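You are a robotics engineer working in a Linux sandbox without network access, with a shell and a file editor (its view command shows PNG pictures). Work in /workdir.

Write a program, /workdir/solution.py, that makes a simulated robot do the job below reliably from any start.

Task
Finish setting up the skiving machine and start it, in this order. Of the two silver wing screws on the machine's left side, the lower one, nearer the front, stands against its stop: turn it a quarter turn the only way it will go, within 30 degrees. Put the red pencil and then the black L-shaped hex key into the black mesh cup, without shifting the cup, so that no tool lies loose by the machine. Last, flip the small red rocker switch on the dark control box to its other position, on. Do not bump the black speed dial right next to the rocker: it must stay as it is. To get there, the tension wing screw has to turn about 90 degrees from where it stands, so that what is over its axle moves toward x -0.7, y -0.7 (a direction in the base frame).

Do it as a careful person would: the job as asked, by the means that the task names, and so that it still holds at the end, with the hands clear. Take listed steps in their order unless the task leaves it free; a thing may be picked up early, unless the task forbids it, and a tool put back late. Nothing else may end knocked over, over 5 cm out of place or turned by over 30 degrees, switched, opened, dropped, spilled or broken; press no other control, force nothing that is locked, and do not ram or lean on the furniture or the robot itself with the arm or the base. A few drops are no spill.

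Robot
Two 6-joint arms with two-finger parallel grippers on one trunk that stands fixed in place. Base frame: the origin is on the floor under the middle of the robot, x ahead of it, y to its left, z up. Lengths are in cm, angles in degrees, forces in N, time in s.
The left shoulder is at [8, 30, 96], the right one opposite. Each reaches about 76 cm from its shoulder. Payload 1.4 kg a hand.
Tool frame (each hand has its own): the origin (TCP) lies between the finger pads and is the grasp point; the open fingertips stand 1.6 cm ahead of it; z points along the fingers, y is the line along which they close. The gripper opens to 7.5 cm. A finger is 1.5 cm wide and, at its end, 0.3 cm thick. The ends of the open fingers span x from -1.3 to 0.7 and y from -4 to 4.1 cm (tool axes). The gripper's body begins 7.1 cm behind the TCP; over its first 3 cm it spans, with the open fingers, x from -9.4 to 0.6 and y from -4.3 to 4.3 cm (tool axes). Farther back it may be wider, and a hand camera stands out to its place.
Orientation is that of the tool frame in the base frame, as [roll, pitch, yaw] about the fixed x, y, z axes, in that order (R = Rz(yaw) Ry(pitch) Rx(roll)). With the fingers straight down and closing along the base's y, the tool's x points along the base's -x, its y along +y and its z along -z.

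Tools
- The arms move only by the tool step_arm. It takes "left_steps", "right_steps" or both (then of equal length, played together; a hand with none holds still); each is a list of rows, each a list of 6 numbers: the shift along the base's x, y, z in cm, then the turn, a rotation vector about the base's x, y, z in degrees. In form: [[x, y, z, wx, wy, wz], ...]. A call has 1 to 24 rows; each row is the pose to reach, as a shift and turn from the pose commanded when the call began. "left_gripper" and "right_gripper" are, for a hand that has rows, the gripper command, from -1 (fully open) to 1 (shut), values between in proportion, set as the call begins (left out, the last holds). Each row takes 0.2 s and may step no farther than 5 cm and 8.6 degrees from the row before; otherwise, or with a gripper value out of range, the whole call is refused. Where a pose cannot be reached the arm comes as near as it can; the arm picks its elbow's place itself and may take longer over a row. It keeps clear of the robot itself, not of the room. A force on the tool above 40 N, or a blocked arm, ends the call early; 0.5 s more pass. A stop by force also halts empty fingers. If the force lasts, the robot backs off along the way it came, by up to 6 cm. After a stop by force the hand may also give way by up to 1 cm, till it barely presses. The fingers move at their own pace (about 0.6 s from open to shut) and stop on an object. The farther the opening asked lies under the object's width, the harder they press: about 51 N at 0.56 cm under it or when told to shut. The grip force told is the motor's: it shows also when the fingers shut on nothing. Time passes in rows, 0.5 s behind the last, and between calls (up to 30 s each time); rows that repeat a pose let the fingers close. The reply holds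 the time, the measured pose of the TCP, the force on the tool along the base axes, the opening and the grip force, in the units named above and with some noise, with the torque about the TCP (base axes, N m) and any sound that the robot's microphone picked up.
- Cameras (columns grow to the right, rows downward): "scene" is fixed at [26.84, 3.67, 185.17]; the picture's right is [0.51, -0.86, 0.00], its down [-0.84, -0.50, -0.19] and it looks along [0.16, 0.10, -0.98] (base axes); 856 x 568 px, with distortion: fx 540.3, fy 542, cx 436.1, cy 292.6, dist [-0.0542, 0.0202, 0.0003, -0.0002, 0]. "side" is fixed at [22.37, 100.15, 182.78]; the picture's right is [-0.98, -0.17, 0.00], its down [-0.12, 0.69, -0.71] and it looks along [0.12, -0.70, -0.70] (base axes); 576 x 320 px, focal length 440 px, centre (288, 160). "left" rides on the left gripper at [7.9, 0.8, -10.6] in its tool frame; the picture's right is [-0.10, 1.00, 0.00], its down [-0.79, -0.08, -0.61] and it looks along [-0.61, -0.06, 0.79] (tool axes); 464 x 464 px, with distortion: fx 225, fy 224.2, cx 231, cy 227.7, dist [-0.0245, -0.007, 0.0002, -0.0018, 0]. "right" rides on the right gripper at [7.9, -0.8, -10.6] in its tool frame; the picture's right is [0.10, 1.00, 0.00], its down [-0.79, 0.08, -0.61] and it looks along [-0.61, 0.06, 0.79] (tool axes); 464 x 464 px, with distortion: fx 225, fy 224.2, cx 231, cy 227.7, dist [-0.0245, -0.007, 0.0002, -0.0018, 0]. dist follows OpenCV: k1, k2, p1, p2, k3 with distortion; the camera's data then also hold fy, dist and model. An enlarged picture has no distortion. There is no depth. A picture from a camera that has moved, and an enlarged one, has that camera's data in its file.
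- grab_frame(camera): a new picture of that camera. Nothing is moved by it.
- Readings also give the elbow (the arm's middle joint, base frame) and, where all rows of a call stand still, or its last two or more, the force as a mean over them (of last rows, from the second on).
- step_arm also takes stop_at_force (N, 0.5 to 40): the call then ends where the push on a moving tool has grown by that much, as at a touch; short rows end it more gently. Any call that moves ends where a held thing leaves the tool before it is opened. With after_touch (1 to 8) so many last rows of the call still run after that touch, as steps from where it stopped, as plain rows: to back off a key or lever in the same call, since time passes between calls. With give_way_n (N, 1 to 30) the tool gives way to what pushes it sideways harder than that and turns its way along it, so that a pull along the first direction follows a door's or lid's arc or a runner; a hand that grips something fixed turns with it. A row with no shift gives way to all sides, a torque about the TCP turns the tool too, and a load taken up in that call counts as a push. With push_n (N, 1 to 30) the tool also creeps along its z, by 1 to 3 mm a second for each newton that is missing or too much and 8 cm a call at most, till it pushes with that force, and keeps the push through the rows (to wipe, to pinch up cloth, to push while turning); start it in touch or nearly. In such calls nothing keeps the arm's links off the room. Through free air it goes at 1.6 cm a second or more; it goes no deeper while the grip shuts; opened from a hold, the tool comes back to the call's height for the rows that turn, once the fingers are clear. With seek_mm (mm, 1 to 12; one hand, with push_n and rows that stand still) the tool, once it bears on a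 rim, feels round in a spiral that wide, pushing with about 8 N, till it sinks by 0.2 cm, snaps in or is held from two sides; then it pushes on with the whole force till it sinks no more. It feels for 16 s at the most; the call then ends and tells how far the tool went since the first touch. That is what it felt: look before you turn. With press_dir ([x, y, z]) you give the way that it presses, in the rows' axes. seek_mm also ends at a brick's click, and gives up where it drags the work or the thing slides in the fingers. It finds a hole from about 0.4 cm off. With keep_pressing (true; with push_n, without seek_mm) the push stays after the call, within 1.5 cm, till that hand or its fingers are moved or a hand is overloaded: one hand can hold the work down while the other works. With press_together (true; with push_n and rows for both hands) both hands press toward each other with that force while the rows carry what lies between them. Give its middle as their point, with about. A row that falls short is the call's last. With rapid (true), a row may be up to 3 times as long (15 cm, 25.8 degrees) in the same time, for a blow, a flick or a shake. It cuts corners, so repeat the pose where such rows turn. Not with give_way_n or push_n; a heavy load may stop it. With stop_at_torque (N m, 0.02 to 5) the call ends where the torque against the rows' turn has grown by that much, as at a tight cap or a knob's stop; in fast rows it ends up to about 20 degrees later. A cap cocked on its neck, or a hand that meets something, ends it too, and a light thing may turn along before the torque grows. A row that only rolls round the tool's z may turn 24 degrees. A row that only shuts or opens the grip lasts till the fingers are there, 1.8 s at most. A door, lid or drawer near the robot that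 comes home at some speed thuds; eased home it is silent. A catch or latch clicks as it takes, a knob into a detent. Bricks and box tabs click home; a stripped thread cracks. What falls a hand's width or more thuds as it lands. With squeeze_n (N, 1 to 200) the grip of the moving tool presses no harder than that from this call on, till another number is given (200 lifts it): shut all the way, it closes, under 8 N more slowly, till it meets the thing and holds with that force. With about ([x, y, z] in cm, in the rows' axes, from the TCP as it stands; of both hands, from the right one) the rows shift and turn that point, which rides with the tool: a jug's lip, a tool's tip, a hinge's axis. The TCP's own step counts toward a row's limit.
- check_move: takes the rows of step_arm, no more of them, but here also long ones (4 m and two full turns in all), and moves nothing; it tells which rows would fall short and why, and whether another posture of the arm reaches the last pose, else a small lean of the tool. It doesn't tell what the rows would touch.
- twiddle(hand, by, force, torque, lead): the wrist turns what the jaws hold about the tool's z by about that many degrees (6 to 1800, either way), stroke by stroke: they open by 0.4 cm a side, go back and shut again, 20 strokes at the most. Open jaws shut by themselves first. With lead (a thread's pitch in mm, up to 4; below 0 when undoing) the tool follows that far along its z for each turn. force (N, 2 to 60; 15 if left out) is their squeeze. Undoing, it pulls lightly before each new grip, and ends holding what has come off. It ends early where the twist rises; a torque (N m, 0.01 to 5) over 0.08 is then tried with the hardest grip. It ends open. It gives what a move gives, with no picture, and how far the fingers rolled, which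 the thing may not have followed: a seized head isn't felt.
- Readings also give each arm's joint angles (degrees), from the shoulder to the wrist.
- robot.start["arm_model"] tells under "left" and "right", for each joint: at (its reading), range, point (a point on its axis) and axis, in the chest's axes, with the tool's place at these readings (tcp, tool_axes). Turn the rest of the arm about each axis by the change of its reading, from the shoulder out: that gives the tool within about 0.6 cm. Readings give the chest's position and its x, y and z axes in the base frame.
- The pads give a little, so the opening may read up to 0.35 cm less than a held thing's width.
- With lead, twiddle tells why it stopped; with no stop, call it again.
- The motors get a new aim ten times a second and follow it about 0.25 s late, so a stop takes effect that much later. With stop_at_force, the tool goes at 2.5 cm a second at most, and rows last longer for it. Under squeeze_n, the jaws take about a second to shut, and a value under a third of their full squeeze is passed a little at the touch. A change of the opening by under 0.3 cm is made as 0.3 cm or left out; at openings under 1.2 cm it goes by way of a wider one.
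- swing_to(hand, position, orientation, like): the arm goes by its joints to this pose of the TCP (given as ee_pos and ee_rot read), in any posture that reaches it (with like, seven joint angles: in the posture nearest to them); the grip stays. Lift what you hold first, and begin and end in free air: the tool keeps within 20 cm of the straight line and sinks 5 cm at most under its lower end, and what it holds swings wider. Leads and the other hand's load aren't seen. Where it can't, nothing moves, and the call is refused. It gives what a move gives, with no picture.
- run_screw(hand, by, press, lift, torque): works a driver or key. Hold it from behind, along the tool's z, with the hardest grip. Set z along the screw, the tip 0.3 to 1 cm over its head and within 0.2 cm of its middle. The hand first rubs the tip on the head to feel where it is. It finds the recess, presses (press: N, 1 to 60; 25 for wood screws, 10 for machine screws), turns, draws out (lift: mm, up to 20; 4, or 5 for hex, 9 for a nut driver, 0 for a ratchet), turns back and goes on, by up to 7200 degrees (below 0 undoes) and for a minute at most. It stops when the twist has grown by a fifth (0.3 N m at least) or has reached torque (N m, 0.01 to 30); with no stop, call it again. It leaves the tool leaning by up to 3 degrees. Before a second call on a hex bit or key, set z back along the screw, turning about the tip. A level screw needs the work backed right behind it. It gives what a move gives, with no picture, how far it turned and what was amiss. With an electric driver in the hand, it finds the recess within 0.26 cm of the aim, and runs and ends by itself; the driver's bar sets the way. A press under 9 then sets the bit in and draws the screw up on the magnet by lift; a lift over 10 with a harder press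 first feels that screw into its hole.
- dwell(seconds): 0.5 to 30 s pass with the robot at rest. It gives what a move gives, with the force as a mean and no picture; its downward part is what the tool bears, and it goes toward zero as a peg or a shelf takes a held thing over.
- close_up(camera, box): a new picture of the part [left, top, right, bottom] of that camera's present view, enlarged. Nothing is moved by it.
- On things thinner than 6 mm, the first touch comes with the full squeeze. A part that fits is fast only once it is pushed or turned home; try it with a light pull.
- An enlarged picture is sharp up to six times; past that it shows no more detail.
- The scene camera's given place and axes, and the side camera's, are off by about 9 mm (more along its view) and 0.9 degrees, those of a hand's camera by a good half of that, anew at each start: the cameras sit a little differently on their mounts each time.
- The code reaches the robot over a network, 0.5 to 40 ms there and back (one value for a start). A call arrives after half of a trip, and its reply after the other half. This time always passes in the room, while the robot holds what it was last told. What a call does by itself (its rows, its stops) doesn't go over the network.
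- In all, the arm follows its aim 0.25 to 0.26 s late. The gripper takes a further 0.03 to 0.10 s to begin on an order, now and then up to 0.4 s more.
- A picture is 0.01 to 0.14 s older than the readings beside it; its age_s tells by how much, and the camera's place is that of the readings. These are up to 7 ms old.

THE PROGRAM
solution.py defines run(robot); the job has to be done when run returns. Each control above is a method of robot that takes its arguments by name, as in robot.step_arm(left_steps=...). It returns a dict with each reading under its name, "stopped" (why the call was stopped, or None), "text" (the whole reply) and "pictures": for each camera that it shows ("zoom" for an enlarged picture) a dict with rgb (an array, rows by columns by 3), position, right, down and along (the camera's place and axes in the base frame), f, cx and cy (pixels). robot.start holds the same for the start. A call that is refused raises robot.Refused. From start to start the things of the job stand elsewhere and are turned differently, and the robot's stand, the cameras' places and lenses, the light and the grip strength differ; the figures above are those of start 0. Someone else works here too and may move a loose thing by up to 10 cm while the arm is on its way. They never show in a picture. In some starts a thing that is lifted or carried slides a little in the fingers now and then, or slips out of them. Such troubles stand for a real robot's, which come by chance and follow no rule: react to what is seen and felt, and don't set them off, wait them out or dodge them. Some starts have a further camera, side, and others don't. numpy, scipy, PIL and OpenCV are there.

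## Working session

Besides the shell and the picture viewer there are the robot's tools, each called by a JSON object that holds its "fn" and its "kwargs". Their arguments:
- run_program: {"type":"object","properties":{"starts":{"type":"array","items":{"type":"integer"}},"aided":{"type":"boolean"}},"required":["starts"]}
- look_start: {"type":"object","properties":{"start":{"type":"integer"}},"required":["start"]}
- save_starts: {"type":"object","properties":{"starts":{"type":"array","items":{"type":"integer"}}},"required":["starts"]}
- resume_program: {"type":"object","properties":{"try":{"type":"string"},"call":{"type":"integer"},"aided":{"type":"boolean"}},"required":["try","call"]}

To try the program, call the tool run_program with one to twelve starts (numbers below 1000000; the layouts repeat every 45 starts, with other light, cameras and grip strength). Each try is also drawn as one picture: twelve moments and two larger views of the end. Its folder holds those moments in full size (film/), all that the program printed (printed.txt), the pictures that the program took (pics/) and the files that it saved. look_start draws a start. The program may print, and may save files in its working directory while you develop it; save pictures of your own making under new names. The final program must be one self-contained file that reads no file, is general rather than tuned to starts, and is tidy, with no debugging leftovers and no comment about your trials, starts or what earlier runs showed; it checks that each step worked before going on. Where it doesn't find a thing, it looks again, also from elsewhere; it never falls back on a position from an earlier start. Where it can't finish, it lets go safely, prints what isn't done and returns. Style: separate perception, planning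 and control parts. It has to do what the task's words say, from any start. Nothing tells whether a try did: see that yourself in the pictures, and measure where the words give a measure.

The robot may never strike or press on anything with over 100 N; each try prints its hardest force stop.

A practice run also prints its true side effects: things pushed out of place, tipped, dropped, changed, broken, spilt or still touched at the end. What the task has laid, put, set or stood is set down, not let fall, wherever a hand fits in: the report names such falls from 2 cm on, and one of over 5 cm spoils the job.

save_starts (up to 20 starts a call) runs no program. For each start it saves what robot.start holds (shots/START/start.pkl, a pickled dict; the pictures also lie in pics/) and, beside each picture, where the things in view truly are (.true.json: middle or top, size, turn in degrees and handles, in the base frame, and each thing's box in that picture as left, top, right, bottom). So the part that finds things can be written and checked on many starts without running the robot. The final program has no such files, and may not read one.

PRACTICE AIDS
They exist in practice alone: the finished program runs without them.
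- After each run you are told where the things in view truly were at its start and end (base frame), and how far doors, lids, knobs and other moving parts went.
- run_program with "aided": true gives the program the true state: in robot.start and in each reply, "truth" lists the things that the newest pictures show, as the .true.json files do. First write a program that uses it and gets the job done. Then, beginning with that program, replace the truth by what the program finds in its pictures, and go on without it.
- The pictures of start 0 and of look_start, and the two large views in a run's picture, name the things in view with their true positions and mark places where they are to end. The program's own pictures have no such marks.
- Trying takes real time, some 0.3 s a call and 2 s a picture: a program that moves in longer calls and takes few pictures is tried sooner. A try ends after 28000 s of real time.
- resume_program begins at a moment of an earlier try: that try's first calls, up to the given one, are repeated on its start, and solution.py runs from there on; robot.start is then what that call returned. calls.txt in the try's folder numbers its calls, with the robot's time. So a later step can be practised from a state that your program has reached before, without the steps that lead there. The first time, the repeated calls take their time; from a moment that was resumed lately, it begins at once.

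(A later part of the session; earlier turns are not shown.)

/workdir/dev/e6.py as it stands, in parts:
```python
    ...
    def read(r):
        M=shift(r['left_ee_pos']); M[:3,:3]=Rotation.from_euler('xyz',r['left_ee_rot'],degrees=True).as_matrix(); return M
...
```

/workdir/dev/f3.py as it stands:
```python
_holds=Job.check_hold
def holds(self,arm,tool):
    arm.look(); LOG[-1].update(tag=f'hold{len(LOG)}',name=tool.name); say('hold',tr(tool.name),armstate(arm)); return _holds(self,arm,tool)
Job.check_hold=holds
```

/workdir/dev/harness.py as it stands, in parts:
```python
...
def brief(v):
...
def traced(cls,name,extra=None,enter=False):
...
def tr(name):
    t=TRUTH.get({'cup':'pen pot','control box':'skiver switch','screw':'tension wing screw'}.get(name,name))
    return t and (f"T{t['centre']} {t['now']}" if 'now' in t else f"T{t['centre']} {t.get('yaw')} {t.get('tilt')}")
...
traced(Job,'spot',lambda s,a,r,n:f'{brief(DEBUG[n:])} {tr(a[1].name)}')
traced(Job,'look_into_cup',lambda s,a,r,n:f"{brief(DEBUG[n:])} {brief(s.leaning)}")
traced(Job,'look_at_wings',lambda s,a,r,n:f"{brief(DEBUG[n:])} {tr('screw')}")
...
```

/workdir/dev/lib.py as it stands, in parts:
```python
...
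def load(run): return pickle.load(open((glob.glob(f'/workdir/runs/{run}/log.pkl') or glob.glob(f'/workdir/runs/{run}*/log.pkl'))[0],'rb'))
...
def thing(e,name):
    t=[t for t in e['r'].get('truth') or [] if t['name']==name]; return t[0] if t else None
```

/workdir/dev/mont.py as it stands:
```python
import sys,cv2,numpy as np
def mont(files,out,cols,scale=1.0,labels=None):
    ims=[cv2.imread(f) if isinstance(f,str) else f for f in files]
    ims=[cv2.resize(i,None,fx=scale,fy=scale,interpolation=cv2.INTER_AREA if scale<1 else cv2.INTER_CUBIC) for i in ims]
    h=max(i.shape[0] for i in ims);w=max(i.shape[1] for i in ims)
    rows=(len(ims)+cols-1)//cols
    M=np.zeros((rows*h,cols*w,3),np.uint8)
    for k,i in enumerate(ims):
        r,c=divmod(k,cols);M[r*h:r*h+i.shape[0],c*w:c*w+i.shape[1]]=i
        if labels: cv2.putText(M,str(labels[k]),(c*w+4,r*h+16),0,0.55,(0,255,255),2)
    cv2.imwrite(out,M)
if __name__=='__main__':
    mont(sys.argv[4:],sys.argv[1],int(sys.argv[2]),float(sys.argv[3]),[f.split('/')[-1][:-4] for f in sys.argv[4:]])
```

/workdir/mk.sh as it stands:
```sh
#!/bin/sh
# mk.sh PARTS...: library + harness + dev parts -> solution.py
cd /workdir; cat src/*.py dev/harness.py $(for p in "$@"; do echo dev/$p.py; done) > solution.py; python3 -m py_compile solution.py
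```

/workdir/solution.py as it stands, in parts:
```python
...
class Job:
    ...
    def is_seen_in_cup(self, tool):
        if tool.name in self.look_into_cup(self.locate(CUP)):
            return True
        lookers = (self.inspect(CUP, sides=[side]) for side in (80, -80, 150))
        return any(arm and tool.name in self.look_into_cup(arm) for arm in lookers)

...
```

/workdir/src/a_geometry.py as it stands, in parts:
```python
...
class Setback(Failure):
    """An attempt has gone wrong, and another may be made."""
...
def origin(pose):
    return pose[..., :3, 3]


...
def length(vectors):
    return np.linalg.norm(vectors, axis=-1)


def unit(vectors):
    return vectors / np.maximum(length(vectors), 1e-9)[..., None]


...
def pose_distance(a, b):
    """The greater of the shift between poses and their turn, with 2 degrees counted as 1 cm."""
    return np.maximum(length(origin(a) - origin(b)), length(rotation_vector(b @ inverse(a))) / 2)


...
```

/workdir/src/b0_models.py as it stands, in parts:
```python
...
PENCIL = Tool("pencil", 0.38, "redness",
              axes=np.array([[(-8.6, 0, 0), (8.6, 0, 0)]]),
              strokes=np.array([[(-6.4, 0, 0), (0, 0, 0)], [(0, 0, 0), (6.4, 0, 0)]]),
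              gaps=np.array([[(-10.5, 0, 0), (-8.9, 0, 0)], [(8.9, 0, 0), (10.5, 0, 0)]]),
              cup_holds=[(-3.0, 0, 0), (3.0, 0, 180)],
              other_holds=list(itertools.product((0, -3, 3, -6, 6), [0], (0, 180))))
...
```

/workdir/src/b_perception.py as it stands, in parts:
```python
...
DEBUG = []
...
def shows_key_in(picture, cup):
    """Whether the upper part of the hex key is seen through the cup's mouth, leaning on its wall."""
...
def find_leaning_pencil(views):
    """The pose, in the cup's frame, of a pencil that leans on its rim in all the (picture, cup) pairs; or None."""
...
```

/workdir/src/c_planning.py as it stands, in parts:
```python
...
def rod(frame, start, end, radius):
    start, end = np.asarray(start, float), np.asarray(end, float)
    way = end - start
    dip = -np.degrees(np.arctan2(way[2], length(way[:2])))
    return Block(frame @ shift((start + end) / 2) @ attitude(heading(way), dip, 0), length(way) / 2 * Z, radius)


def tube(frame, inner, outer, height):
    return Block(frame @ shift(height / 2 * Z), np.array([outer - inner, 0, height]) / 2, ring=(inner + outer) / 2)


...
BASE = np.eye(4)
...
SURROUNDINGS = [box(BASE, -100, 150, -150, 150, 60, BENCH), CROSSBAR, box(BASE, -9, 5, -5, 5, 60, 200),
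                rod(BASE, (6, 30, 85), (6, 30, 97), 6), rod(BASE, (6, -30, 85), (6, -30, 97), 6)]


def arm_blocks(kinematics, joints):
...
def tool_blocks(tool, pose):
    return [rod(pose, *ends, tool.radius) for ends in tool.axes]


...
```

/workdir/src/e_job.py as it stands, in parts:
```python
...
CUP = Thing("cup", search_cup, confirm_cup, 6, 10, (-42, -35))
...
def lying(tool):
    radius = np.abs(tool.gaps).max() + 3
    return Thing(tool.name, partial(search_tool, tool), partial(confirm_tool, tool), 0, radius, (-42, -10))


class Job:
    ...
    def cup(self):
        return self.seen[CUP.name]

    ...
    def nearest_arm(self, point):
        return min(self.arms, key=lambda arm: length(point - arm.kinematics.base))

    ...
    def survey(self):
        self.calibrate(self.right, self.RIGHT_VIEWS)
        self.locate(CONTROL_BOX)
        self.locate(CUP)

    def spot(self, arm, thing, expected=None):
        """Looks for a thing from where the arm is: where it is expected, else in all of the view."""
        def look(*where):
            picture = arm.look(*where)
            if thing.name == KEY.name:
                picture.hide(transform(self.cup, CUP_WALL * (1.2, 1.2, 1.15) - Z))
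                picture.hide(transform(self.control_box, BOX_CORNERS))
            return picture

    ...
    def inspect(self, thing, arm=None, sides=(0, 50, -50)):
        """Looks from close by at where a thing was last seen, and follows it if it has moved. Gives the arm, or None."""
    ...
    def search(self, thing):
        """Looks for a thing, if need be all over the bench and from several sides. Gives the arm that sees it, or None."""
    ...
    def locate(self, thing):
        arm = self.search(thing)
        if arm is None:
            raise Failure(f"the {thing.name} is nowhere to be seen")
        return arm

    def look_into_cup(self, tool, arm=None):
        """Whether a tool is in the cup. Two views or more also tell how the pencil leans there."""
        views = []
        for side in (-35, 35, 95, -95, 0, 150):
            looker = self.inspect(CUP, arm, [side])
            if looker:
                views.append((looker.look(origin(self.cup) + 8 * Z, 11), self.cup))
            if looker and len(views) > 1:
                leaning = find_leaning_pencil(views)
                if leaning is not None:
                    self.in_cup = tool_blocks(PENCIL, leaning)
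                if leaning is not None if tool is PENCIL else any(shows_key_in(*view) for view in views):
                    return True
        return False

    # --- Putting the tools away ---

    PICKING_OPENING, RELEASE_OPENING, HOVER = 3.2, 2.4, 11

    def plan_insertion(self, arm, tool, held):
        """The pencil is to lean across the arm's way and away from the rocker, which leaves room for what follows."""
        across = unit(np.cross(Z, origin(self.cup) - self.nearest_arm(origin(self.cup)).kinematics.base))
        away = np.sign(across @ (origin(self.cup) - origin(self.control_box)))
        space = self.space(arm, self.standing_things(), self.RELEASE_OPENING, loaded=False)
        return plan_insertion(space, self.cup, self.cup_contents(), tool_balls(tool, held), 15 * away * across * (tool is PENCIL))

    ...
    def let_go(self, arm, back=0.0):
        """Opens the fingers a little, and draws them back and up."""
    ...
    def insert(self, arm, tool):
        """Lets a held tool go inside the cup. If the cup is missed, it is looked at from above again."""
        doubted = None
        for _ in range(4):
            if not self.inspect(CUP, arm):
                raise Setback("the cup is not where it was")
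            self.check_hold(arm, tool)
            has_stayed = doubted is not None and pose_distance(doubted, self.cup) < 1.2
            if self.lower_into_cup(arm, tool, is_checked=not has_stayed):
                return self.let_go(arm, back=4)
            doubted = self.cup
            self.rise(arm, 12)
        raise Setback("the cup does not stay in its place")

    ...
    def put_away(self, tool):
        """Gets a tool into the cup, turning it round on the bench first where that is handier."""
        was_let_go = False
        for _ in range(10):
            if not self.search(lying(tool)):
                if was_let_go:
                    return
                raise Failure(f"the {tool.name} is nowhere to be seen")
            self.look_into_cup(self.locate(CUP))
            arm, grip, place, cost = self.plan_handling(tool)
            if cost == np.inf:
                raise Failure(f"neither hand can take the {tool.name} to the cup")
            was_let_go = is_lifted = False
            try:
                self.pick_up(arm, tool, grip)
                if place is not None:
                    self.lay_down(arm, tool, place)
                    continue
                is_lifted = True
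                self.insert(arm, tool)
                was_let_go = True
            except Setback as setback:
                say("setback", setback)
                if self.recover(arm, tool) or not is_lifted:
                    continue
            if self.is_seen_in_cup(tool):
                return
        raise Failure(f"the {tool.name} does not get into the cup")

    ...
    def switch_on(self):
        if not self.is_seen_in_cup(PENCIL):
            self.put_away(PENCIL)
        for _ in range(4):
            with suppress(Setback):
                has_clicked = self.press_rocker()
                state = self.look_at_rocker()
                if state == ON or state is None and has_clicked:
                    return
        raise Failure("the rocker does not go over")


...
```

```bash
cd /workdir && python3 - <<'E'
p='src/e_job.py'; s=open(p).read()
def rep(a,b):
    global s
    assert s.count(a)==1,a
    s=s.replace(a,b)
rep('''        """The pencil is to lean across the arm's way and away from the rocker, which leaves room for what follows."""
        across = unit(np.cross(Z, origin(self.cup) - self.nearest_arm(origin(self.cup)).kinematics.base))
''','''        """The pencil is to lean across the arms' way and away from the rocker, which leaves room for what follows."""
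        ways = np.array([origin(self.cup) - each.kinematics.base for each in self.arms])
        across = unit(np.cross(Z, length(ways) ** -3 @ ways))
''')
rep('''        for _ in range(4):
            if not self.inspect(CUP, arm):
                raise Setback("the cup is not where it was")
''','''        for _ in range(4):
            last_seen = self.cup
            if not self.inspect(CUP, arm):
                raise Setback("the cup is not where it was")
            if self.in_cup and pose_distance(last_seen, self.cup) > 3:
                self.look_into_cup(PENCIL, arm)
''')
rep('''                return self.let_go(arm, back=4)
''','''                self.let_go(arm, back=4)
                self.in_cup = [ANYWHERE_IN_CUP]
                return
''')
rep('''            self.look_into_cup(self.locate(CUP))
''','''            self.locate(CUP)
''')
rep('''            if self.is_seen_in_cup(tool):
                return
''','''            if self.look_into_cup(tool):
                return
''')
rep('''        if not self.is_seen_in_cup(PENCIL):
''','''        if not self.look_into_cup(PENCIL):
''')
rep('''        views = []
        for side in (-35, 35, 95, -95, 0, 150):
''','''        self.locate(CUP)
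        views = []
        for side in (-35, 35, 95, -95, 0, 150):
''')
open(p,'w').write(s)
E
grep -n "in_cup\|leaning" src/e_job.py
```

```text
36:        self.in_cup = []  # blocks for what stands in the cup, in its frame
54:        return [block._replace(pose=self.cup @ block.pose) for block in self.in_cup]
306:                leaning = find_leaning_pencil(views)
307:                if leaning is not None:
308:                    self.in_cup = tool_blocks(PENCIL, leaning)
309:                if leaning is not None if tool is PENCIL else any(shows_key_in(*view) for view in views):
425:            if self.in_cup and pose_distance(last_seen, self.cup) > 3:
431:                self.in_cup = [ANYWHERE_IN_CUP]
```

```bash
cd /workdir && python3 - <<'E'
p='src/e_job.py'; s=open(p).read()
def rep(a,b):
    global s
    assert s.count(a)==1,a
    s=s.replace(a,b)
a=s.index("    def look_into_cup(self, tool"); b=s.index("    # --- Putting the tools away ---")
s=s[:a]+'''    def look_into_cup(self, tool, arm=None):
        """Whether a tool is in the cup. It is looked into from two sides at least, which tells how the pencil leans."""
        views, leaning, is_seen = [], None, False
        for side in (-35, 35, 95, -95, 0, 150):
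            looker = self.inspect(CUP, arm, [side])
            if looker:
                views.append((looker.look(origin(self.cup) + 8 * Z, 11), self.cup))
                leaning = find_leaning_pencil(views)
                is_seen = leaning is not None if tool is PENCIL else is_seen or shows_key_in(*views[-1])
            if is_seen and len(views) > 1:
                break
        self.in_cup = [] if leaning is None else tool_blocks(PENCIL, leaning)
        return is_seen

'''+s[b:]
rep("length(ways) ** -3 @ ways","(1 / length(ways) ** 3) @ ways")
rep('''        if not self.look_into_cup(PENCIL):
''','''        if not self.in_cup and self.search(lying(PENCIL)):
''')
open(p,'w').write(s)
p='src/c_planning.py'; s=open(p).read()
rep('''             rod(BASE, (6, 30, 85), (6, 30, 97), 6), rod(BASE, (6, -30, 85), (6, -30, 97), 6)]
''','''             rod(BASE, (6, 30, 85), (6, 30, 97), 6), rod(BASE, (6, -30, 85), (6, -30, 97), 6)]
ANYWHERE_IN_CUP = tube(BASE, 0, 7, 15)  # takes in the pencil, whichever way it leans
''')
open(p,'w').write(s)
p='dev/f3.py'; s=open(p).read()
rep('''f"{brief(DEBUG[n:])} {brief(s.leaning)}")''','''f"{brief([d for d in DEBUG[n:] if not isinstance(d,Fit)])} {brief(s.in_cup and origin(s.in_cup[0].pose))} {tr('pencil')} {tr('cup')}")''')
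open(p,'w').write(s)
E
sed -i 's/^traced(Job,.look_into_cup.,/traced(Job,"look_into_cup",/' dev/f3.py; ./mk.sh f3; echo ok
```

```text
okTraceback (most recent call last):
  File "<stdin>", line 34, in <module>
  File "<stdin>", line 4, in rep
AssertionError: f"{brief(DEBUG[n:])} {brief(s.leaning)}")
```

{"fn": "run_program", "kwargs": {"starts": [0,19,13,8], "aided": true}}

```text
start 0: the program crashed; ended at 262 s after 140 calls; force stops 0; side effects: none; picture: runs/024_start0/film.png
truly, at the start (base frame, cm): tension wing screw middle [57.5, 49.8, 83.3], turned to -180.0 degrees (shut -180.0, open 180.0); pencil middle [30.2, 19.0, 78.4], turned -52.0 degrees; pen pot middle [58.3, -9.8, 82.9], turned 157.0 degrees; hex key middle [38.7, 3.9, 78.2], turned 4.0 degrees; skiver switch middle [74.6, 0.6, 83.1], turned to 9.0 degrees (shut 9.0, open -9.0); speed dial middle [78.1, -3.1, 83.4], turned to -45.0 degrees (shut -45.0, open 45.0); chestnut trial strip middle [37.8, 34.3, 78.1], turned -49.0 degrees; tan leather offcut middle [42.9, 25.9, 78.1], turned -15.0 degrees; roller tilt knob middle [48.5, 37.6, 82.9], turned to 0.0 degrees (shut -180.0, open 180.0); brown leather middle [53.6, 35.3, 87.9], turned to 0.6 degrees (shut 0.0, open 80.0); small knurled knob middle [54.2, 33.5, 83.9], turned to 0.0 degrees (shut -180.0, open 180.0); tan leather pocket middle [55.6, 37.3, 89.2], turned -45.0 degrees; tan leather pocket middle [29.3, 40.7, 78.4], turned -41.0 degrees; brown leather middle [27.3, 38.3, 78.4], turned to -0.0 degrees (shut 0.0, open 80.0); brown leather middle [31.3, 42.9, 78.4], turned to -0.0 degrees (shut 0.0, open 80.0); brown leather middle [57.5, 39.2, 90.4], turned to -0.5 degrees (shut 0.0, open 80.0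)
truly, at the end (base frame, cm): tension wing screw middle [57.5, 49.8, 83.3], turned to -92.8 degrees (shut -180.0, open 180.0); pencil middle [57.5, -11.2, 85.5], turned -114.0 degrees; pen pot middle [58.3, -9.8, 82.9], turned 157.0 degrees; hex key middle [38.7, 3.9, 78.2], turned 4.0 degrees; skiver switch middle [74.6, 0.6, 83.1], turned to 9.0 degrees (shut 9.0, open -9.0); speed dial middle [78.1, -3.1, 83.4], turned to -45.0 degrees (shut -45.0, open 45.0); chestnut leather offcut middle [63.7, 7.1, 78.1], turned -95.0 degrees; foot lift lever middle [57.7, 37.5, 103.7], turned to -0.0 degrees (shut 0.0, open 60.0); thickness dial middle [65.8, 40.0, 108.0], turned to 0.0 degrees (shut -60.0, open 120.0); spindle feed knob middle [64.5, 21.4, 80.8], turned to 0.0 degrees (shut -180.0, open 180.0); tan leather pocket middle [55.6, 37.3, 89.2], turned -45.0 degrees; brown leather middle [53.6, 35.3, 87.9], turned to 0.6 degrees (shut 0.0, open 80.0); brown leather middle [57.5, 39.2, 90.4], turned to -0.5 degrees (shut 0.0, open 80.0); presser foot middle [62.5, 38.1, 95.3], slid to 0.06 (shut 0.0, open 0.8); wide knurled knob middle [60.8, 25.7, 81.3], turned to 0.0 degrees (shut -180.0, open 180.0); roller tilt knob middle [48.5, 37.6, 82.9], turned to 0.0 degrees (shut -180.0, open 180.0)
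truly, parts that move: tension wing screw turns from -180 (shut) to 180 (open) degrees: -180 at the start, -180 to -92.8 on the way, -92.8 at the end; skiver switch turns from 9 (shut) to -9 (open) degrees: 9 at the start, 9 to 9 on the way, 9 at the end; speed dial turns from -45 (shut) to 45 (open) degrees: -45 at the start, -45 to -45 on the way, -45 at the end; roller tilt knob turns from -180 (shut) to 180 (open) degrees: 0 at the start, 0 to 0 on the way, 0 at the end; brown leather turns from 0 (shut) to 80 (open) degrees: 0.6 at the start, 0.6 to 0.6 on the way, 0.6 at the end; small knurled knob turns from -180 (shut) to 180 (open) degrees: 0 at the start, 0 to 0 on the way, 0 at the end; brown leather turns from 0 (shut) to 80 (open) degrees: -0 at the start, -0 to -0 on the way, -0 at the end; brown leather turns from 0 (shut) to 80 (open) degrees: -0 at the start, -0 to -0 on the way, -0 at the end
Traceback (most recent call last):
  File "solution.py", line 1839, in run
    try: (main if 'main' in globals() else _run)(Spy(robot))
         ~~~~~~~~~~~~~~~~~~~~~~~~~~~~~~~~~~~~~~~^^^^^^^^^^^^
  File "solution.py", line 1796, in run
    action()
    ~~~~~~^^
  File "solution.py", line 1857, in g
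    try: r=f(self,*a,**k)
           ~^^^^^^^^^^^^^
  File "solution.py", line 1727, in put_away
    if self.look_into_cup(tool):
       ~~~~~~~~~~~~~~~~~~^^^^^^
  File "solution.py", line 1860, in g
    if extra or not enter: say(name,*(() if enter else map(brief,a[:2])),'=',brief(r),extra(self,a,r,n) if extra else '')
                                                                                      ~~~~~^^^^^^^^^^^^
  File "solution.py", line 1868, in <lambda>
    traced(Job,'look_into_cup',lambda s,a,r,n:f"{brief(DEBUG[n:])} {brief(s.leaning)}")
                                                                          ^^^^^^^^^
AttributeError: 'Job' object has no attribute 'leaning'

start 19: the program crashed; ended at 305 s after 153 calls; force stops 0; side effects: none; picture: runs/024_start19/film.png
truly, at the start (base frame, cm): tension wing screw middle [75.9, 9.5, 83.3], turned to -180.0 degrees (shut -180.0, open 180.0); pencil middle [29.1, 6.0, 78.4], turned 93.0 degrees; pen pot middle [30.6, -22.3, 82.9], turned -29.0 degrees; hex key middle [21.4, -10.8, 78.2], turned 40.0 degrees; skiver switch middle [53.2, -37.3, 83.1], turned to 9.0 degrees (shut 9.0, open -9.0); speed dial middle [53.0, -42.4, 83.4], turned to -45.0 degrees (shut -45.0, open 45.0); brown leather middle [46.4, 22.8, 78.4], turned to -0.0 degrees (shut 0.0, open 80.0); tan leather pocket middle [49.5, 23.0, 78.4], turned -86.0 degrees; chestnut leather offcut middle [51.4, -25.0, 78.1], turned -140.0 degrees; brown leather middle [52.5, 23.2, 78.4], turned to -0.0 degrees (shut 0.0, open 80.0); brown leather middle [56.5, 23.9, 78.4], turned to -0.0 degrees (shut 0.0, open 80.0); chestnut leather pocket middle [59.5, 23.5, 78.4], turned -97.0 degrees; chestnut trial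 strip middle [51.0, 12.5, 78.1], turned -94.0 degrees; brown leather middle [62.5, 23.1, 78.4], turned to -0.0 degrees (shut 0.0, open 80.0); gridded work mat middle [59.5, 43.5, 78.1], turned -90.0 degrees; spindle feed knob middle [60.8, -15.5, 80.8], turned to 0.0 degrees (shut -180.0, open 180.0)
truly, at the end (base frame, cm): tension wing screw middle [75.9, 9.5, 83.3], turned to -77.7 degrees (shut -180.0, open 180.0); pencil middle [31.4, -20.9, 85.5], turned -99.0 degrees; pen pot middle [30.6, -22.3, 82.9], turned -29.0 degrees; hex key middle [21.4, -10.8, 78.2], turned 40.0 degrees; skiver switch middle [53.2, -37.3, 83.1], turned to 9.0 degrees (shut 9.0, open -9.0); speed dial middle [53.0, -42.4, 83.4], turned to -45.0 degrees (shut -45.0, open 45.0); chestnut leather offcut middle [51.4, -25.0, 78.1], turned -140.0 degrees; spindle feed knob middle [60.8, -15.5, 80.8], turned to 0.0 degrees (shut -180.0, open 180.0); wide knurled knob middle [61.2, -9.8, 81.3], turned to 0.0 degrees (shut -180.0, open 180.0); tan leather offcut middle [49.9, 3.0, 78.1], turned -60.0 degrees; small knurled knob middle [62.0, 0.4, 83.9], turned to 0.0 degrees (shut -180.0, open 180.0); brown leather middle [62.9, 2.0, 87.9], turned to 0.6 degrees (shut 0.0, open 80.0); hand wheel middle [70.0, -32.0, 84.6], turned to 0.0 degrees (shut 0.0, open 360.0); brown leather middle [46.4, 22.8, 78.4], turned to -0.0 degrees (shut 0.0, open 80.0)
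truly, parts that move: tension wing screw turns from -180 (shut) to 180 (open) degrees: -180 at the start, -180 to -77.7 on the way, -77.7 at the end; skiver switch turns from 9 (shut) to -9 (open) degrees: 9 at the start, 9 to 9 on the way, 9 at the end; speed dial turns from -45 (shut) to 45 (open) degrees: -45 at the start, -45 to -45 on the way, -45 at the end; brown leather turns from 0 (shut) to 80 (open) degrees: -0 at the start, -0 to -0 on the way, -0 at the end; brown leather turns from 0 (shut) to 80 (open) degrees: -0 at the start, -0 to -0 on the way, -0 at the end; brown leather turns from 0 (shut) to 80 (open) degrees: -0 at the start, -0 to -0 on the way, -0 at the end; brown leather turns from 0 (shut) to 80 (open) degrees: -0 at the start, -0 to -0 on the way, -0 at the end; spindle feed knob turns from -180 (shut) to 180 (open) degrees: 0 at the start, 0 to 0 on the way, 0 at the end
Traceback (most recent call last):
  File "solution.py", line 1839, in run
    try: (main if 'main' in globals() else _run)(Spy(robot))
         ~~~~~~~~~~~~~~~~~~~~~~~~~~~~~~~~~~~~~~~^^^^^^^^^^^^
  File "solution.py", line 1796, in run
    action()
    ~~~~~~^^
  File "solution.py", line 1857, in g
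    try: r=f(self,*a,**k)
           ~^^^^^^^^^^^^^
  File "solution.py", line 1727, in put_away
    if self.look_into_cup(tool):
       ~~~~~~~~~~~~~~~~~~^^^^^^
  File "solution.py", line 1860, in g
    if extra or not enter: say(name,*(() if enter else map(brief,a[:2])),'=',brief(r),extra(self,a,r,n) if extra else '')
                                                                                      ~~~~~^^^^^^^^^^^^
  File "solution.py", line 1868, in <lambda>
    traced(Job,'look_into_cup',lambda s,a,r,n:f"{brief(DEBUG[n:])} {brief(s.leaning)}")
                                                                          ^^^^^^^^^
AttributeError: 'Job' object has no attribute 'leaning'

start 13: the program crashed; ended at 530 s after 258 calls; force stops 0; side effects: none; picture: runs/024_start13/film.png
truly, at the start (base frame, cm): tension wing screw middle [75.9, 9.5, 83.3], turned to -180.0 degrees (shut -180.0, open 180.0); pencil middle [33.0, 19.1, 78.4], turned 129.0 degrees; pen pot middle [48.6, -10.9, 82.9], turned 47.0 degrees; hex key middle [24.3, -1.7, 78.2], turned -155.0 degrees; skiver switch middle [53.2, -37.3, 83.1], turned to 9.0 degrees (shut 9.0, open -9.0); speed dial middle [53.0, -42.4, 83.4], turned to -45.0 degrees (shut -45.0, open 45.0); brown leather middle [46.4, 22.8, 78.4], turned to -0.0 degrees (shut 0.0, open 80.0); tan leather pocket middle [49.5, 23.0, 78.4], turned -86.0 degrees; brown leather middle [52.5, 23.2, 78.4], turned to -0.0 degrees (shut 0.0, open 80.0); brown leather middle [56.5, 23.9, 78.4], turned to -0.0 degrees (shut 0.0, open 80.0); chestnut leather offcut middle [55.0, -20.3, 78.1], turned -140.0 degrees; chestnut leather pocket middle [59.5, 23.5, 78.4], turned -97.0 degrees; chestnut trial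 strip middle [51.0, 12.5, 78.1], turned -94.0 degrees; brown leather middle [62.5, 23.1, 78.4], turned to -0.0 degrees (shut 0.0, open 80.0); gridded work mat middle [59.5, 43.5, 78.1], turned -90.0 degrees; spindle feed knob middle [60.8, -15.5, 80.8], turned to 0.0 degrees (shut -180.0, open 180.0)
truly, at the end (base frame, cm): tension wing screw middle [75.9, 9.5, 83.3], turned to -97.6 degrees (shut -180.0, open 180.0); pencil middle [47.6, -9.7, 85.5], turned -67.0 degrees; pen pot middle [48.6, -10.9, 82.9], turned 47.0 degrees; hex key middle [24.3, -1.7, 78.2], turned -155.0 degrees; skiver switch middle [53.2, -37.3, 83.1], turned to 9.0 degrees (shut 9.0, open -9.0); speed dial middle [53.0, -42.4, 83.4], turned to -45.0 degrees (shut -45.0, open 45.0); chestnut leather offcut middle [55.0, -20.3, 78.1], turned -140.0 degrees; spindle feed knob middle [60.8, -15.5, 80.8], turned to 0.0 degrees (shut -180.0, open 180.0); wide knurled knob middle [61.2, -9.8, 81.3], turned to 0.0 degrees (shut -180.0, open 180.0); hand wheel middle [70.0, -32.0, 84.6], turned to 0.0 degrees (shut 0.0, open 360.0); small knurled knob middle [62.0, 0.4, 83.9], turned to 0.0 degrees (shut -180.0, open 180.0); brown leather middle [62.9, 2.0, 87.9], turned to 0.6 degrees (shut 0.0, open 80.0); bare spindle middle [70.0, -7.0, 84.6], turned to 0.0 degrees (shut 0.0, open 360.0); presser foot middle [71.1, -2.3, 95.3], slid to 0.06 (shut 0.0, open 0.8); foot lift lever middle [67.3, 0.7, 103.7], turned to -0.0 degrees (shut 0.0, open 60.0); tan leather pocket middle [65.7, 2.0, 89.2], turned -90.0 degrees
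truly, parts that move: tension wing screw turns from -180 (shut) to 180 (open) degrees: -180 at the start, -180 to -64.6 on the way, -97.6 at the end; skiver switch turns from 9 (shut) to -9 (open) degrees: 9 at the start, 9 to 9 on the way, 9 at the end; speed dial turns from -45 (shut) to 45 (open) degrees: -45 at the start, -45 to -45 on the way, -45 at the end; brown leather turns from 0 (shut) to 80 (open) degrees: -0 at the start, -0 to -0 on the way, -0 at the end; brown leather turns from 0 (shut) to 80 (open) degrees: -0 at the start, -0 to -0 on the way, -0 at the end; brown leather turns from 0 (shut) to 80 (open) degrees: -0 at the start, -0 to -0 on the way, -0 at the end; brown leather turns from 0 (shut) to 80 (open) degrees: -0 at the start, -0 to -0 on the way, -0 at the end; spindle feed knob turns from -180 (shut) to 180 (open) degrees: 0 at the start, 0 to 0 on the way, 0 at the end
Traceback (most recent call last):
  File "solution.py", line 1839, in run
    try: (main if 'main' in globals() else _run)(Spy(robot))
         ~~~~~~~~~~~~~~~~~~~~~~~~~~~~~~~~~~~~~~~^^^^^^^^^^^^
  File "solution.py", line 1796, in run
    action()
    ~~~~~~^^
  File "solution.py", line 1857, in g
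    try: r=f(self,*a,**k)
           ~^^^^^^^^^^^^^
  File "solution.py", line 1727, in put_away
    if self.look_into_cup(tool):
       ~~~~~~~~~~~~~~~~~~^^^^^^
  File "solution.py", line 1860, in g
    if extra or not enter: say(name,*(() if enter else map(brief,a[:2])),'=',brief(r),extra(self,a,r,n) if extra else '')
                                                                                      ~~~~~^^^^^^^^^^^^
  File "solution.py", line 1868, in <lambda>
    traced(Job,'look_into_cup',lambda s,a,r,n:f"{brief(DEBUG[n:])} {brief(s.leaning)}")
                                                                          ^^^^^^^^^
AttributeError: 'Job' object has no attribute 'leaning'

start 8: the program crashed; ended at 355 s after 183 calls; force stops 0; side effects: none; picture: runs/024_start8/film.png
truly, at the start (base frame, cm): tension wing screw middle [75.9, 9.5, 83.3], turned to -180.0 degrees (shut -180.0, open 180.0); pencil middle [44.4, -12.9, 78.4], turned -19.0 degrees; pen pot middle [44.4, -35.7, 82.9], turned 41.0 degrees; hex key middle [22.4, -19.7, 78.2], turned -44.0 degrees; skiver switch middle [53.2, -37.3, 83.1], turned to 9.0 degrees (shut 9.0, open -9.0); speed dial middle [53.0, -42.4, 83.4], turned to -45.0 degrees (shut -45.0, open 45.0); brown leather middle [46.4, 22.8, 78.4], turned to -0.0 degrees (shut 0.0, open 80.0); tan leather pocket middle [49.5, 23.0, 78.4], turned -86.0 degrees; brown leather middle [52.5, 23.2, 78.4], turned to -0.0 degrees (shut 0.0, open 80.0); brown leather middle [56.5, 23.9, 78.4], turned to -0.0 degrees (shut 0.0, open 80.0); chestnut leather pocket middle [59.5, 23.5, 78.4], turned -97.0 degrees; chestnut trial strip middle [51.0, 12.5, 78.1], turned -94.0 degrees; brown leather middle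 [62.5, 23.1, 78.4], turned to -0.0 degrees (shut 0.0, open 80.0); gridded work mat middle [59.5, 43.5, 78.1], turned -90.0 degrees; chestnut leather offcut middle [55.0, -31.8, 78.1], turned -142.0 degrees; tan back panel middle [62.8, 39.5, 78.4], turned -88.0 degrees
truly, at the end (base frame, cm): tension wing screw middle [75.9, 9.5, 83.3], turned to -75.6 degrees (shut -180.0, open 180.0); pencil middle [43.2, -36.6, 85.4], turned 41.0 degrees; pen pot middle [44.4, -35.7, 82.9], turned 41.0 degrees; hex key middle [22.4, -19.7, 78.2], turned -44.0 degrees; skiver switch middle [53.2, -37.3, 83.1], turned to 9.0 degrees (shut 9.0, open -9.0); speed dial middle [53.0, -42.4, 83.4], turned to -45.0 degrees (shut -45.0, open 45.0); chestnut leather offcut middle [55.0, -31.8, 78.1], turned -142.0 degrees; burnishing wheel middle [63.0, -55.8, 87.5], turned to 0.0 degrees (shut 0.0, open 360.0); hand wheel middle [70.0, -32.0, 84.6], turned to 0.0 degrees (shut 0.0, open 360.0); spindle feed knob middle [60.8, -15.5, 80.8], turned to 0.0 degrees (shut -180.0, open 180.0); bench brush middle [46.9, -62.3, 79.8], turned -90.0 degrees; wide knurled knob middle [61.2, -9.8, 81.3], turned to 0.0 degrees (shut -180.0, open 180.0); burnisher switch middle [54.5, -65.0, 81.7], turned to 9.0 degrees (shut 9.0, open -9.0); tan leather offcut middle [53.5, -4.1, 78.1], turned -60.0 degrees; bare spindle middle [70.0, -7.0, 84.6], turned to 0.0 degrees (shut 0.0, open 360.0); skiving machine cord middle [77.5, -46.9, 78.6]
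truly, parts that move: tension wing screw turns from -180 (shut) to 180 (open) degrees: -180 at the start, -180 to -75.6 on the way, -75.6 at the end; skiver switch turns from 9 (shut) to -9 (open) degrees: 9 at the start, 9 to 9 on the way, 9 at the end; speed dial turns from -45 (shut) to 45 (open) degrees: -45 at the start, -45 to -45 on the way, -45 at the end; brown leather turns from 0 (shut) to 80 (open) degrees: -0 at the start, -0 to -0 on the way, -0 at the end; brown leather turns from 0 (shut) to 80 (open) degrees: -0 at the start, -0 to -0 on the way, -0 at the end; brown leather turns from 0 (shut) to 80 (open) degrees: -0 at the start, -0 to -0 on the way, -0 at the end; brown leather turns from 0 (shut) to 80 (open) degrees: -0 at the start, -0 to -0 on the way, -0 at the end; spindle feed knob turns from -180 (shut) to 180 (open) degrees: 0 at the start, 0 to 0 on the way, 0 at the end
Traceback (most recent call last):
  File "solution.py", line 1839, in run
    try: (main if 'main' in globals() else _run)(Spy(robot))
         ~~~~~~~~~~~~~~~~~~~~~~~~~~~~~~~~~~~~~~~^^^^^^^^^^^^
  File "solution.py", line 1796, in run
    action()
    ~~~~~~^^
  File "solution.py", line 1857, in g
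    try: r=f(self,*a,**k)
           ~^^^^^^^^^^^^^
  File "solution.py", line 1727, in put_away
    if self.look_into_cup(tool):
       ~~~~~~~~~~~~~~~~~~^^^^^^
  File "solution.py", line 1860, in g
    if extra or not enter: say(name,*(() if enter else map(brief,a[:2])),'=',brief(r),extra(self,a,r,n) if extra else '')
                                                                                      ~~~~~^^^^^^^^^^^^
  File "solution.py", line 1868, in <lambda>
    traced(Job,'look_into_cup',lambda s,a,r,n:f"{brief(DEBUG[n:])} {brief(s.leaning)}")
                                                                          ^^^^^^^^^
AttributeError: 'Job' object has no attribute 'leaning'
```

```bash
cd /workdir && python3 - <<'E'
p='dev/f3.py'; s=open(p).read()
import re
s=re.sub(r'traced\(Job,"look_into_cup".*\n','''traced(Job,'look_into_cup',lambda s,a,r,n:f"{brief([d for d in DEBUG[n:] if not isinstance(d,Fit)])} {brief(s.in_cup and origin(s.in_cup[0].pose))} {tr('pencil')} {tr('cup')}")\n''',s)
open(p,'w').write(s)
E
grep -n look_into dev/f3.py; ./mk.sh f3; cut -c1-190 runs/024_start13/trace.txt | head -40; for s in 0 19 8; do echo; grep -E "wings|plan_stroke|STOP|!!" runs/024_start$s/trace.txt | cut -c1-190; done
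```

```text
29  look_at_wings = 4 ((170 0.83 0.75) (4 1.08 0.67)) T[75.9, 9.5, 83.3] -180.0
29  > ratchet 90
29   plan_stroke <[77.7  9.4 83.6] -0> = (-28 15 23) 
35   plan_stroke <[77.8  9.4 83.5] 0> = (-28 15 22) 
38   plan_stroke <[77.8  9.4 83.6] 0> = (-28 15 23) 
45   !! ratchet the fingers are not on the collar
51  look_at_wings = 16 ((16 1.34 0.68)) T[75.9, 9.5, 83.3] -168.8
51  > ratchet 78.00
51   plan_stroke <[77.7  9.4 83.6] -0> = (-28 15 22) 
57   plan_stroke <[77.7  9.4 83.6] -0> = (-28 15 23) 
60   plan_stroke <[77.8  9.3 83.6] 0> = (-28 15 23) 
134  look_at_wings = 120 ((120 1.09 0.91) (120 1.29 0.66)) T[75.9, 9.5, 83.3] -64.9
134  > ratchet -26.00
134   plan_stroke <[77.7  9.3 83.7] -0> = (-28 15 22) 
140   plan_stroke <[77.8  9.3 83.6] -0> = (-28 15 23) 
143   plan_stroke <[77.7  9.3 83.7] 0> = (-28 15 22) 
178  look_at_wings = 88 ((88 1.14 0.70)) T[75.9, 9.5, 83.3] -97.6
196  spot R control box = <[ 53.9 -38.3  78.1] -0> (54/0.65) T[53.2, -37.3, 83.1] 9.0
198  spot R control box = <[ 53.8 -38.6  78.1] -0> (52/0.63) T[53.2, -37.3, 83.1] 9.0
201  spot R cup = <[ 49.3 -11.7  77.9] 0> (61/0.62) T[48.6, -10.9, 82.9] 47.0 0
203  spot R cup = <[ 49.3 -11.7  78.2] 0> (83/0.90) T[48.6, -10.9, 82.9] 47.0 0
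203  > put_away pencil
206   spot R pencil = <[34.4 18.7 78.4] 128> (0.97 1.00) T[33.0, 19.1, 78.4] 129.0 0
209   spot L pencil = <[34.7 18.2 78.4] 129> (0.99) T[33.0, 19.1, 78.4] 129.0 0
212   spot R cup = <[ 49.2 -11.7  78.3] 0> (78/0.86) T[48.6, -10.9, 82.9] 47.0 0
212   plan_handling pencil = (L [-3.  0.  0. 10.  0.  0.] None 0.11) 
212   > pick_up L pencil [-3.  0.  0. 10.  0.  0.]
215    spot L pencil = <[34.4 18.5 78.4] 129> (0.99) T[33.0, 19.1, 78.4] 129.0 0
217    spot L pencil = <[34.4 18.4 78.4] 129> (0.99) T[33.0, 19.1, 78.4] 129.0 0
219    come_down L <[36.5 15.9 79.5] 129> = None <[36.7 15.7 79.7] 129> aim-[-0.2  0.1  0. ] w3.11 F[-0.1 -0.3  0.2]
221    hold T[32.9, 19.0, 78.4] 130.0 1 <[36.7 15.5 79.7] 129> aim-[-0.2  0.3 -0.6] w0.65 F[ 1.4 -0.5  2.9]
223    hold T[33.0, 19.1, 87.6] 130.0 2 <[36.6 15.7 89.2] 129> aim-[-0.1  0.2  0.7] w0.65 F[ 0.  -0.1 -2.5]
223   > insert L pencil
227    spot L cup = <[ 49.3 -11.9  78.6] 0> (58/0.64) T[48.6, -10.9, 82.9] 47.0 0
228    hold T[43.4, -7.3, 93.0] 48.0 25 <[ 41.3 -10.6  94.3] 53> aim-[ 0.  -0.3 -0.1] w0.65 F[-1.4  3.2 -1.1]
228     insertion (<[48.5 -9.3 91.1] -128> 11.18 0.01) dip -2.0 gap 0.6
232     hold T[48.2, -10.6, 99.3] -82.0 104 <[ 48.5  -9.4 103. ] -124> aim-[-0.   0.1 -0.7] w0.64 F[-0.3 -0.7  1.9]
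235     hold T[48.2, -10.5, 94.8] -82.0 104 <[48.6 -9.4 98.5] -125> aim-[-0.1  0.1 -0.6] w0.64 F[-1.  -0.3  2.5]
238     hold T[48.3, -10.5, 91.6] -82.0 104 <[48.6 -9.4 95.2] -124> aim-[-0.1  0.1 -0.7] w0.64 F[ 0.2 -0.8  2.3]
244     hold T[48.1, -10.3, 87.4] -85.0 103 <[48.4 -9.2 91.1] -131> aim-[0.  0.1 0.5] w0.64 F[ 1.7 -3.1 -0.8]

22  look_at_wings = 6 ((6 1.18 0.64)) T[57.5, 49.8, 83.3] -180.0
22   plan_stroke <[57.9 50.6 83.8] 46> = (-38 8 65) 
28   plan_stroke <[57.8 50.7 83.8] 45> = (-38 8 65) 
31   plan_stroke <[57.9 50.7 83.8] 45> = (-38 8 65) 
57  look_at_wings = 92 ((92 1.08 0.88)) T[57.5, 49.8, 83.3] -92.8

25  look_at_wings = 6 ((6 1.26 0.58)) T[75.9, 9.5, 83.3] -180.0
25   plan_stroke <[74.9 11.  84. ] 1> = (-38 8 29) 
31   plan_stroke <[74.7 10.9 84.1] 1> = (-38 8 32) 
34   plan_stroke <[74.9 10.8 84.2] 1> = (-38 8 31) 
74  look_at_wings = 108 ((108 1.05 0.55)) T[75.9, 9.5, 83.3] -77.7

25  look_at_wings = 6 ((6 1.21 0.61)) T[75.9, 9.5, 83.3] -180.0
25   plan_stroke <[76.2  9.9 83.9] -0> = (-30 16 29) 
31   plan_stroke <[76.4  9.7 83.8] 0> = (-30 16 28) 
34   plan_stroke <[76.3  9.6 83.8] 0> = (-30 16 29) 
84  look_at_wings = 108 ((108 1.09 0.61)) T[75.9, 9.5, 83.3] -75.6
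132    STOP stopped in row 7 (right hand): the held thing left the tool; the commanded pose is now the measured one <[ 42.  -10.8  85.8] -32> aim-[0. 0. 0.] w0.0 F[-0.5  0.3  0.4]
133    !! pick_up the pencil is not between the fingers
```

```bash
cd /workdir && cat > dev/t32.py <<'E'
from lib import *
L=load(sys.argv[1]); a,b=map(int,sys.argv[2:4]); h=sys.argv[4] if len(sys.argv)>4 else 'left'
for i,e in list(enumerate(L))[a:b]:
    if 'pic' in e: print(i,'pic',(thing(e,'tension wing screw') or {}).get('now')); continue
    r=e['r']; kw={k:v for k,v in e['kw'].items() if 'steps' not in k}
    print(i,e['stack'][-3:-1],r[h+'_ee_pos'],r[h+'_ee_rot'],'el',r[h+'_joint angles'][3],'w',r[h+'_grip_width'],r[h+'_grip_force'],'F',r[h+'_force'],{k[-7:]:round(v,2) for k,v in kw.items() if isinstance(v,(int,float))})
E
python3 dev/t32.py 024_start13 30 76 | cut -c1-200
```

```text
30 ['swing', 'play'] [73.58, 16.99, 87.55] [-157.5, 68.5, 157.1] el 42.3 w 4.6 0.1 F [3.9, -0.4, -2.1] {}
31 ['swing', 'play'] [76.82, 19.67, 94.13] [-103.1, 30.7, -126.6] el 42.8 w 4.6 0.2 F [3.0, 0.5, -1.6] {}
32 ['swing', 'play'] [73.38, 12.05, 85.11] [-109.3, -12.3, -114.6] el 62.8 w 4.6 0.2 F [0.3, 0.4, 1.4] {}
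33 pic -180.0
34 pic -180.0
35 ['follow', 'play'] [75.43, 10.97, 83.8] [-109.9, -12.0, -114.2] el 48.6 w 4.6 0.1 F [-6.8, 1.8, 2.3] {}
36 pic -180.0
37 pic -180.0
38 ['follow', 'play'] [76.69, 10.17, 83.33] [-110.0, -11.9, -114.4] el 35.6 w 4.6 0.0 F [-6.4, 0.9, 2.4] {}
39 ['follow', 'play'] [76.74, 10.19, 82.93] [-113.9, -13.7, -113.3] el 29.2 w 4.6 0.0 F [2.6, -0.1, -0.4] {}
40 ['follow', 'play'] [76.62, 10.18, 82.7] [-114.3, -13.8, -113.2] el 29.9 w 2.33 17.4 F [1.3, 0.0, -1.0] {'ueeze_n': 15, 'gripper': 1.0}
41 ['follow', 'play'] [76.62, 10.18, 82.7] [-114.3, -13.8, -113.2] el 29.9 w 2.33 17.2 F [1.2, 0.8, 0.4] {'gripper': 1.0}
42 ['follow', 'play'] [76.6, 10.15, 82.7] [-114.2, -13.8, -113.2] el 30.1 w 4.63 0.0 F [1.9, -0.4, 0.0] {'gripper': -0.23}
43 ['follow', 'play'] [72.25, 12.16, 83.23] [-115.8, -14.4, -112.5] el 64.5 w 4.63 0.0 F [6.8, -1.5, -2.0] {}
44 ['follow', 'play'] [72.17, 12.25, 83.38] [-115.5, -14.4, -112.8] el 64.9 w 7.5 0.1 F [6.4, -1.1, -2.0] {'gripper': -1.0}
45 ['swing', 'play'] [75.89, 17.42, 102.39] [-96.1, 43.4, -124.8] el 47.5 w 7.5 0.1 F [8.5, -1.2, -2.1] {}
46 ['swing', 'play'] [74.13, 17.5, 91.79] [146.2, 71.8, 95.6] el 47.3 w 7.5 0.1 F [-8.7, 0.4, -0.1] {}
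47 ['swing', 'play'] [72.05, 15.25, 85.38] [110.0, 28.7, 30.2] el 46.3 w 7.5 0.0 F [1.3, 1.0, 0.6] {}
48 pic -168.8
49 pic -168.8
50 pic -168.8
51 ['follow', 'play'] [71.91, 15.16, 85.15] [110.1, 28.8, 29.7] el 45.8 w 4.64 0.0 F [-7.8, -0.4, 1.3] {'gripper': -0.23}
52 ['swing', 'play'] [75.85, 23.2, 88.62] [126.8, 62.0, 75.9] el 41.7 w 4.64 0.1 F [2.4, -0.3, -1.8] {}
53 ['swing', 'play'] [78.63, 30.52, 97.88] [-111.1, 71.4, -134.5] el 36.2 w 4.64 0.1 F [4.2, 0.0, -1.8] {}
54 ['swing', 'play'] [73.26, 12.12, 84.6] [-109.4, -11.7, -114.6] el 63.2 w 4.64 0.0 F [1.9, 0.3, 0.5] {}
55 pic -168.8
56 pic -168.8
57 ['follow', 'play'] [75.37, 10.94, 83.79] [-109.7, -11.9, -114.7] el 48.8 w 4.64 0.0 F [-7.8, 1.1, 3.1] {}
58 pic -168.8
59 pic -168.8
60 ['follow', 'play'] [76.75, 10.18, 83.4] [-109.8, -12.1, -114.4] el 35.4 w 4.64 0.1 F [-4.1, 1.2, 2.1] {}
61 ['follow', 'play'] [76.61, 10.28, 82.31] [-115.0, -13.8, -112.8] el 29.1 w 4.64 0.0 F [13.9, -1.4, -4.6] {}
62 ['follow', 'play'] [76.75, 10.19, 82.64] [-113.8, -13.7, -113.1] el 29.1 w 1.98 16.2 F [2.1, -0.4, -0.3] {'ueeze_n': 15, 'gripper': 1.0}
63 ['follow', 'play'] [76.75, 10.19, 82.64] [-113.8, -13.7, -113.1] el 29.1 w 1.98 16.7 F [1.2, 0.4, 0.9] {'gripper': 1.0}
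64 ['follow', 'play'] [76.64, 10.23, 82.52] [-108.6, -10.4, -114.4] el 37.5 w 1.87 10.2 F [-3.2, 1.3, 2.2] {}
65 ['follow', 'play'] [76.72, 10.18, 82.94] [-107.6, -10.5, -114.5] el 38.0 w 4.58 0.1 F [0.5, 0.7, 0.1] {'gripper': -0.23}
66 ['follow', 'play'] [76.44, 10.15, 81.68] [-115.2, -14.0, -112.7] el 30.3 w 4.58 0.1 F [4.2, -0.3, -2.5] {}
67 ['follow', 'play'] [76.63, 10.08, 82.67] [-114.6, -14.0, -112.9] el 29.3 w 1.89 15.4 F [3.7, -0.2, -0.1] {'ueeze_n': 15, 'gripper': 1.0}
68 ['follow', 'play'] [76.63, 10.08, 82.67] [-114.6, -14.0, -112.9] el 29.3 w 1.89 15.3 F [3.7, 0.6, -0.9] {'gripper': 1.0}
69 ['follow', 'play'] [76.51, 10.08, 82.56] [-109.1, -11.8, -114.4] el 37.7 w 1.89 15.6 F [-5.4, 1.1, 2.6] {}
70 ['follow', 'play'] [76.54, 10.08, 82.71] [-108.6, -11.5, -114.5] el 37.6 w 4.58 0.0 F [-4.4, 1.9, 2.2] {'gripper': -0.23}
71 ['follow', 'play'] [76.45, 10.13, 81.78] [-115.1, -13.9, -112.9] el 29.8 w 4.58 0.0 F [3.4, -0.7, -2.5] {}
72 ['follow', 'play'] [76.7, 10.04, 82.62] [-113.8, -14.0, -113.0] el 29.9 w 1.87 14.3 F [2.6, -0.2, 0.3] {'ueeze_n': 15, 'gripper': 1.0}
73 ['follow', 'play'] [76.7, 10.04, 82.62] [-113.8, -14.0, -113.0] el 29.9 w 1.87 14.7 F [1.9, 0.5, -0.6] {'gripper': 1.0}
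74 ['follow', 'play'] [76.55, 10.07, 82.54] [-109.1, -11.8, -114.2] el 37.5 w 1.87 14.4 F [-3.2, 1.1, 2.9] {}
75 ['follow', 'play'] [76.7, 10.05, 82.95] [-107.8, -11.2, -114.5] el 37.5 w 4.58 0.1 F [-5.6, 1.4, 1.5] {'gripper': -0.23}
```

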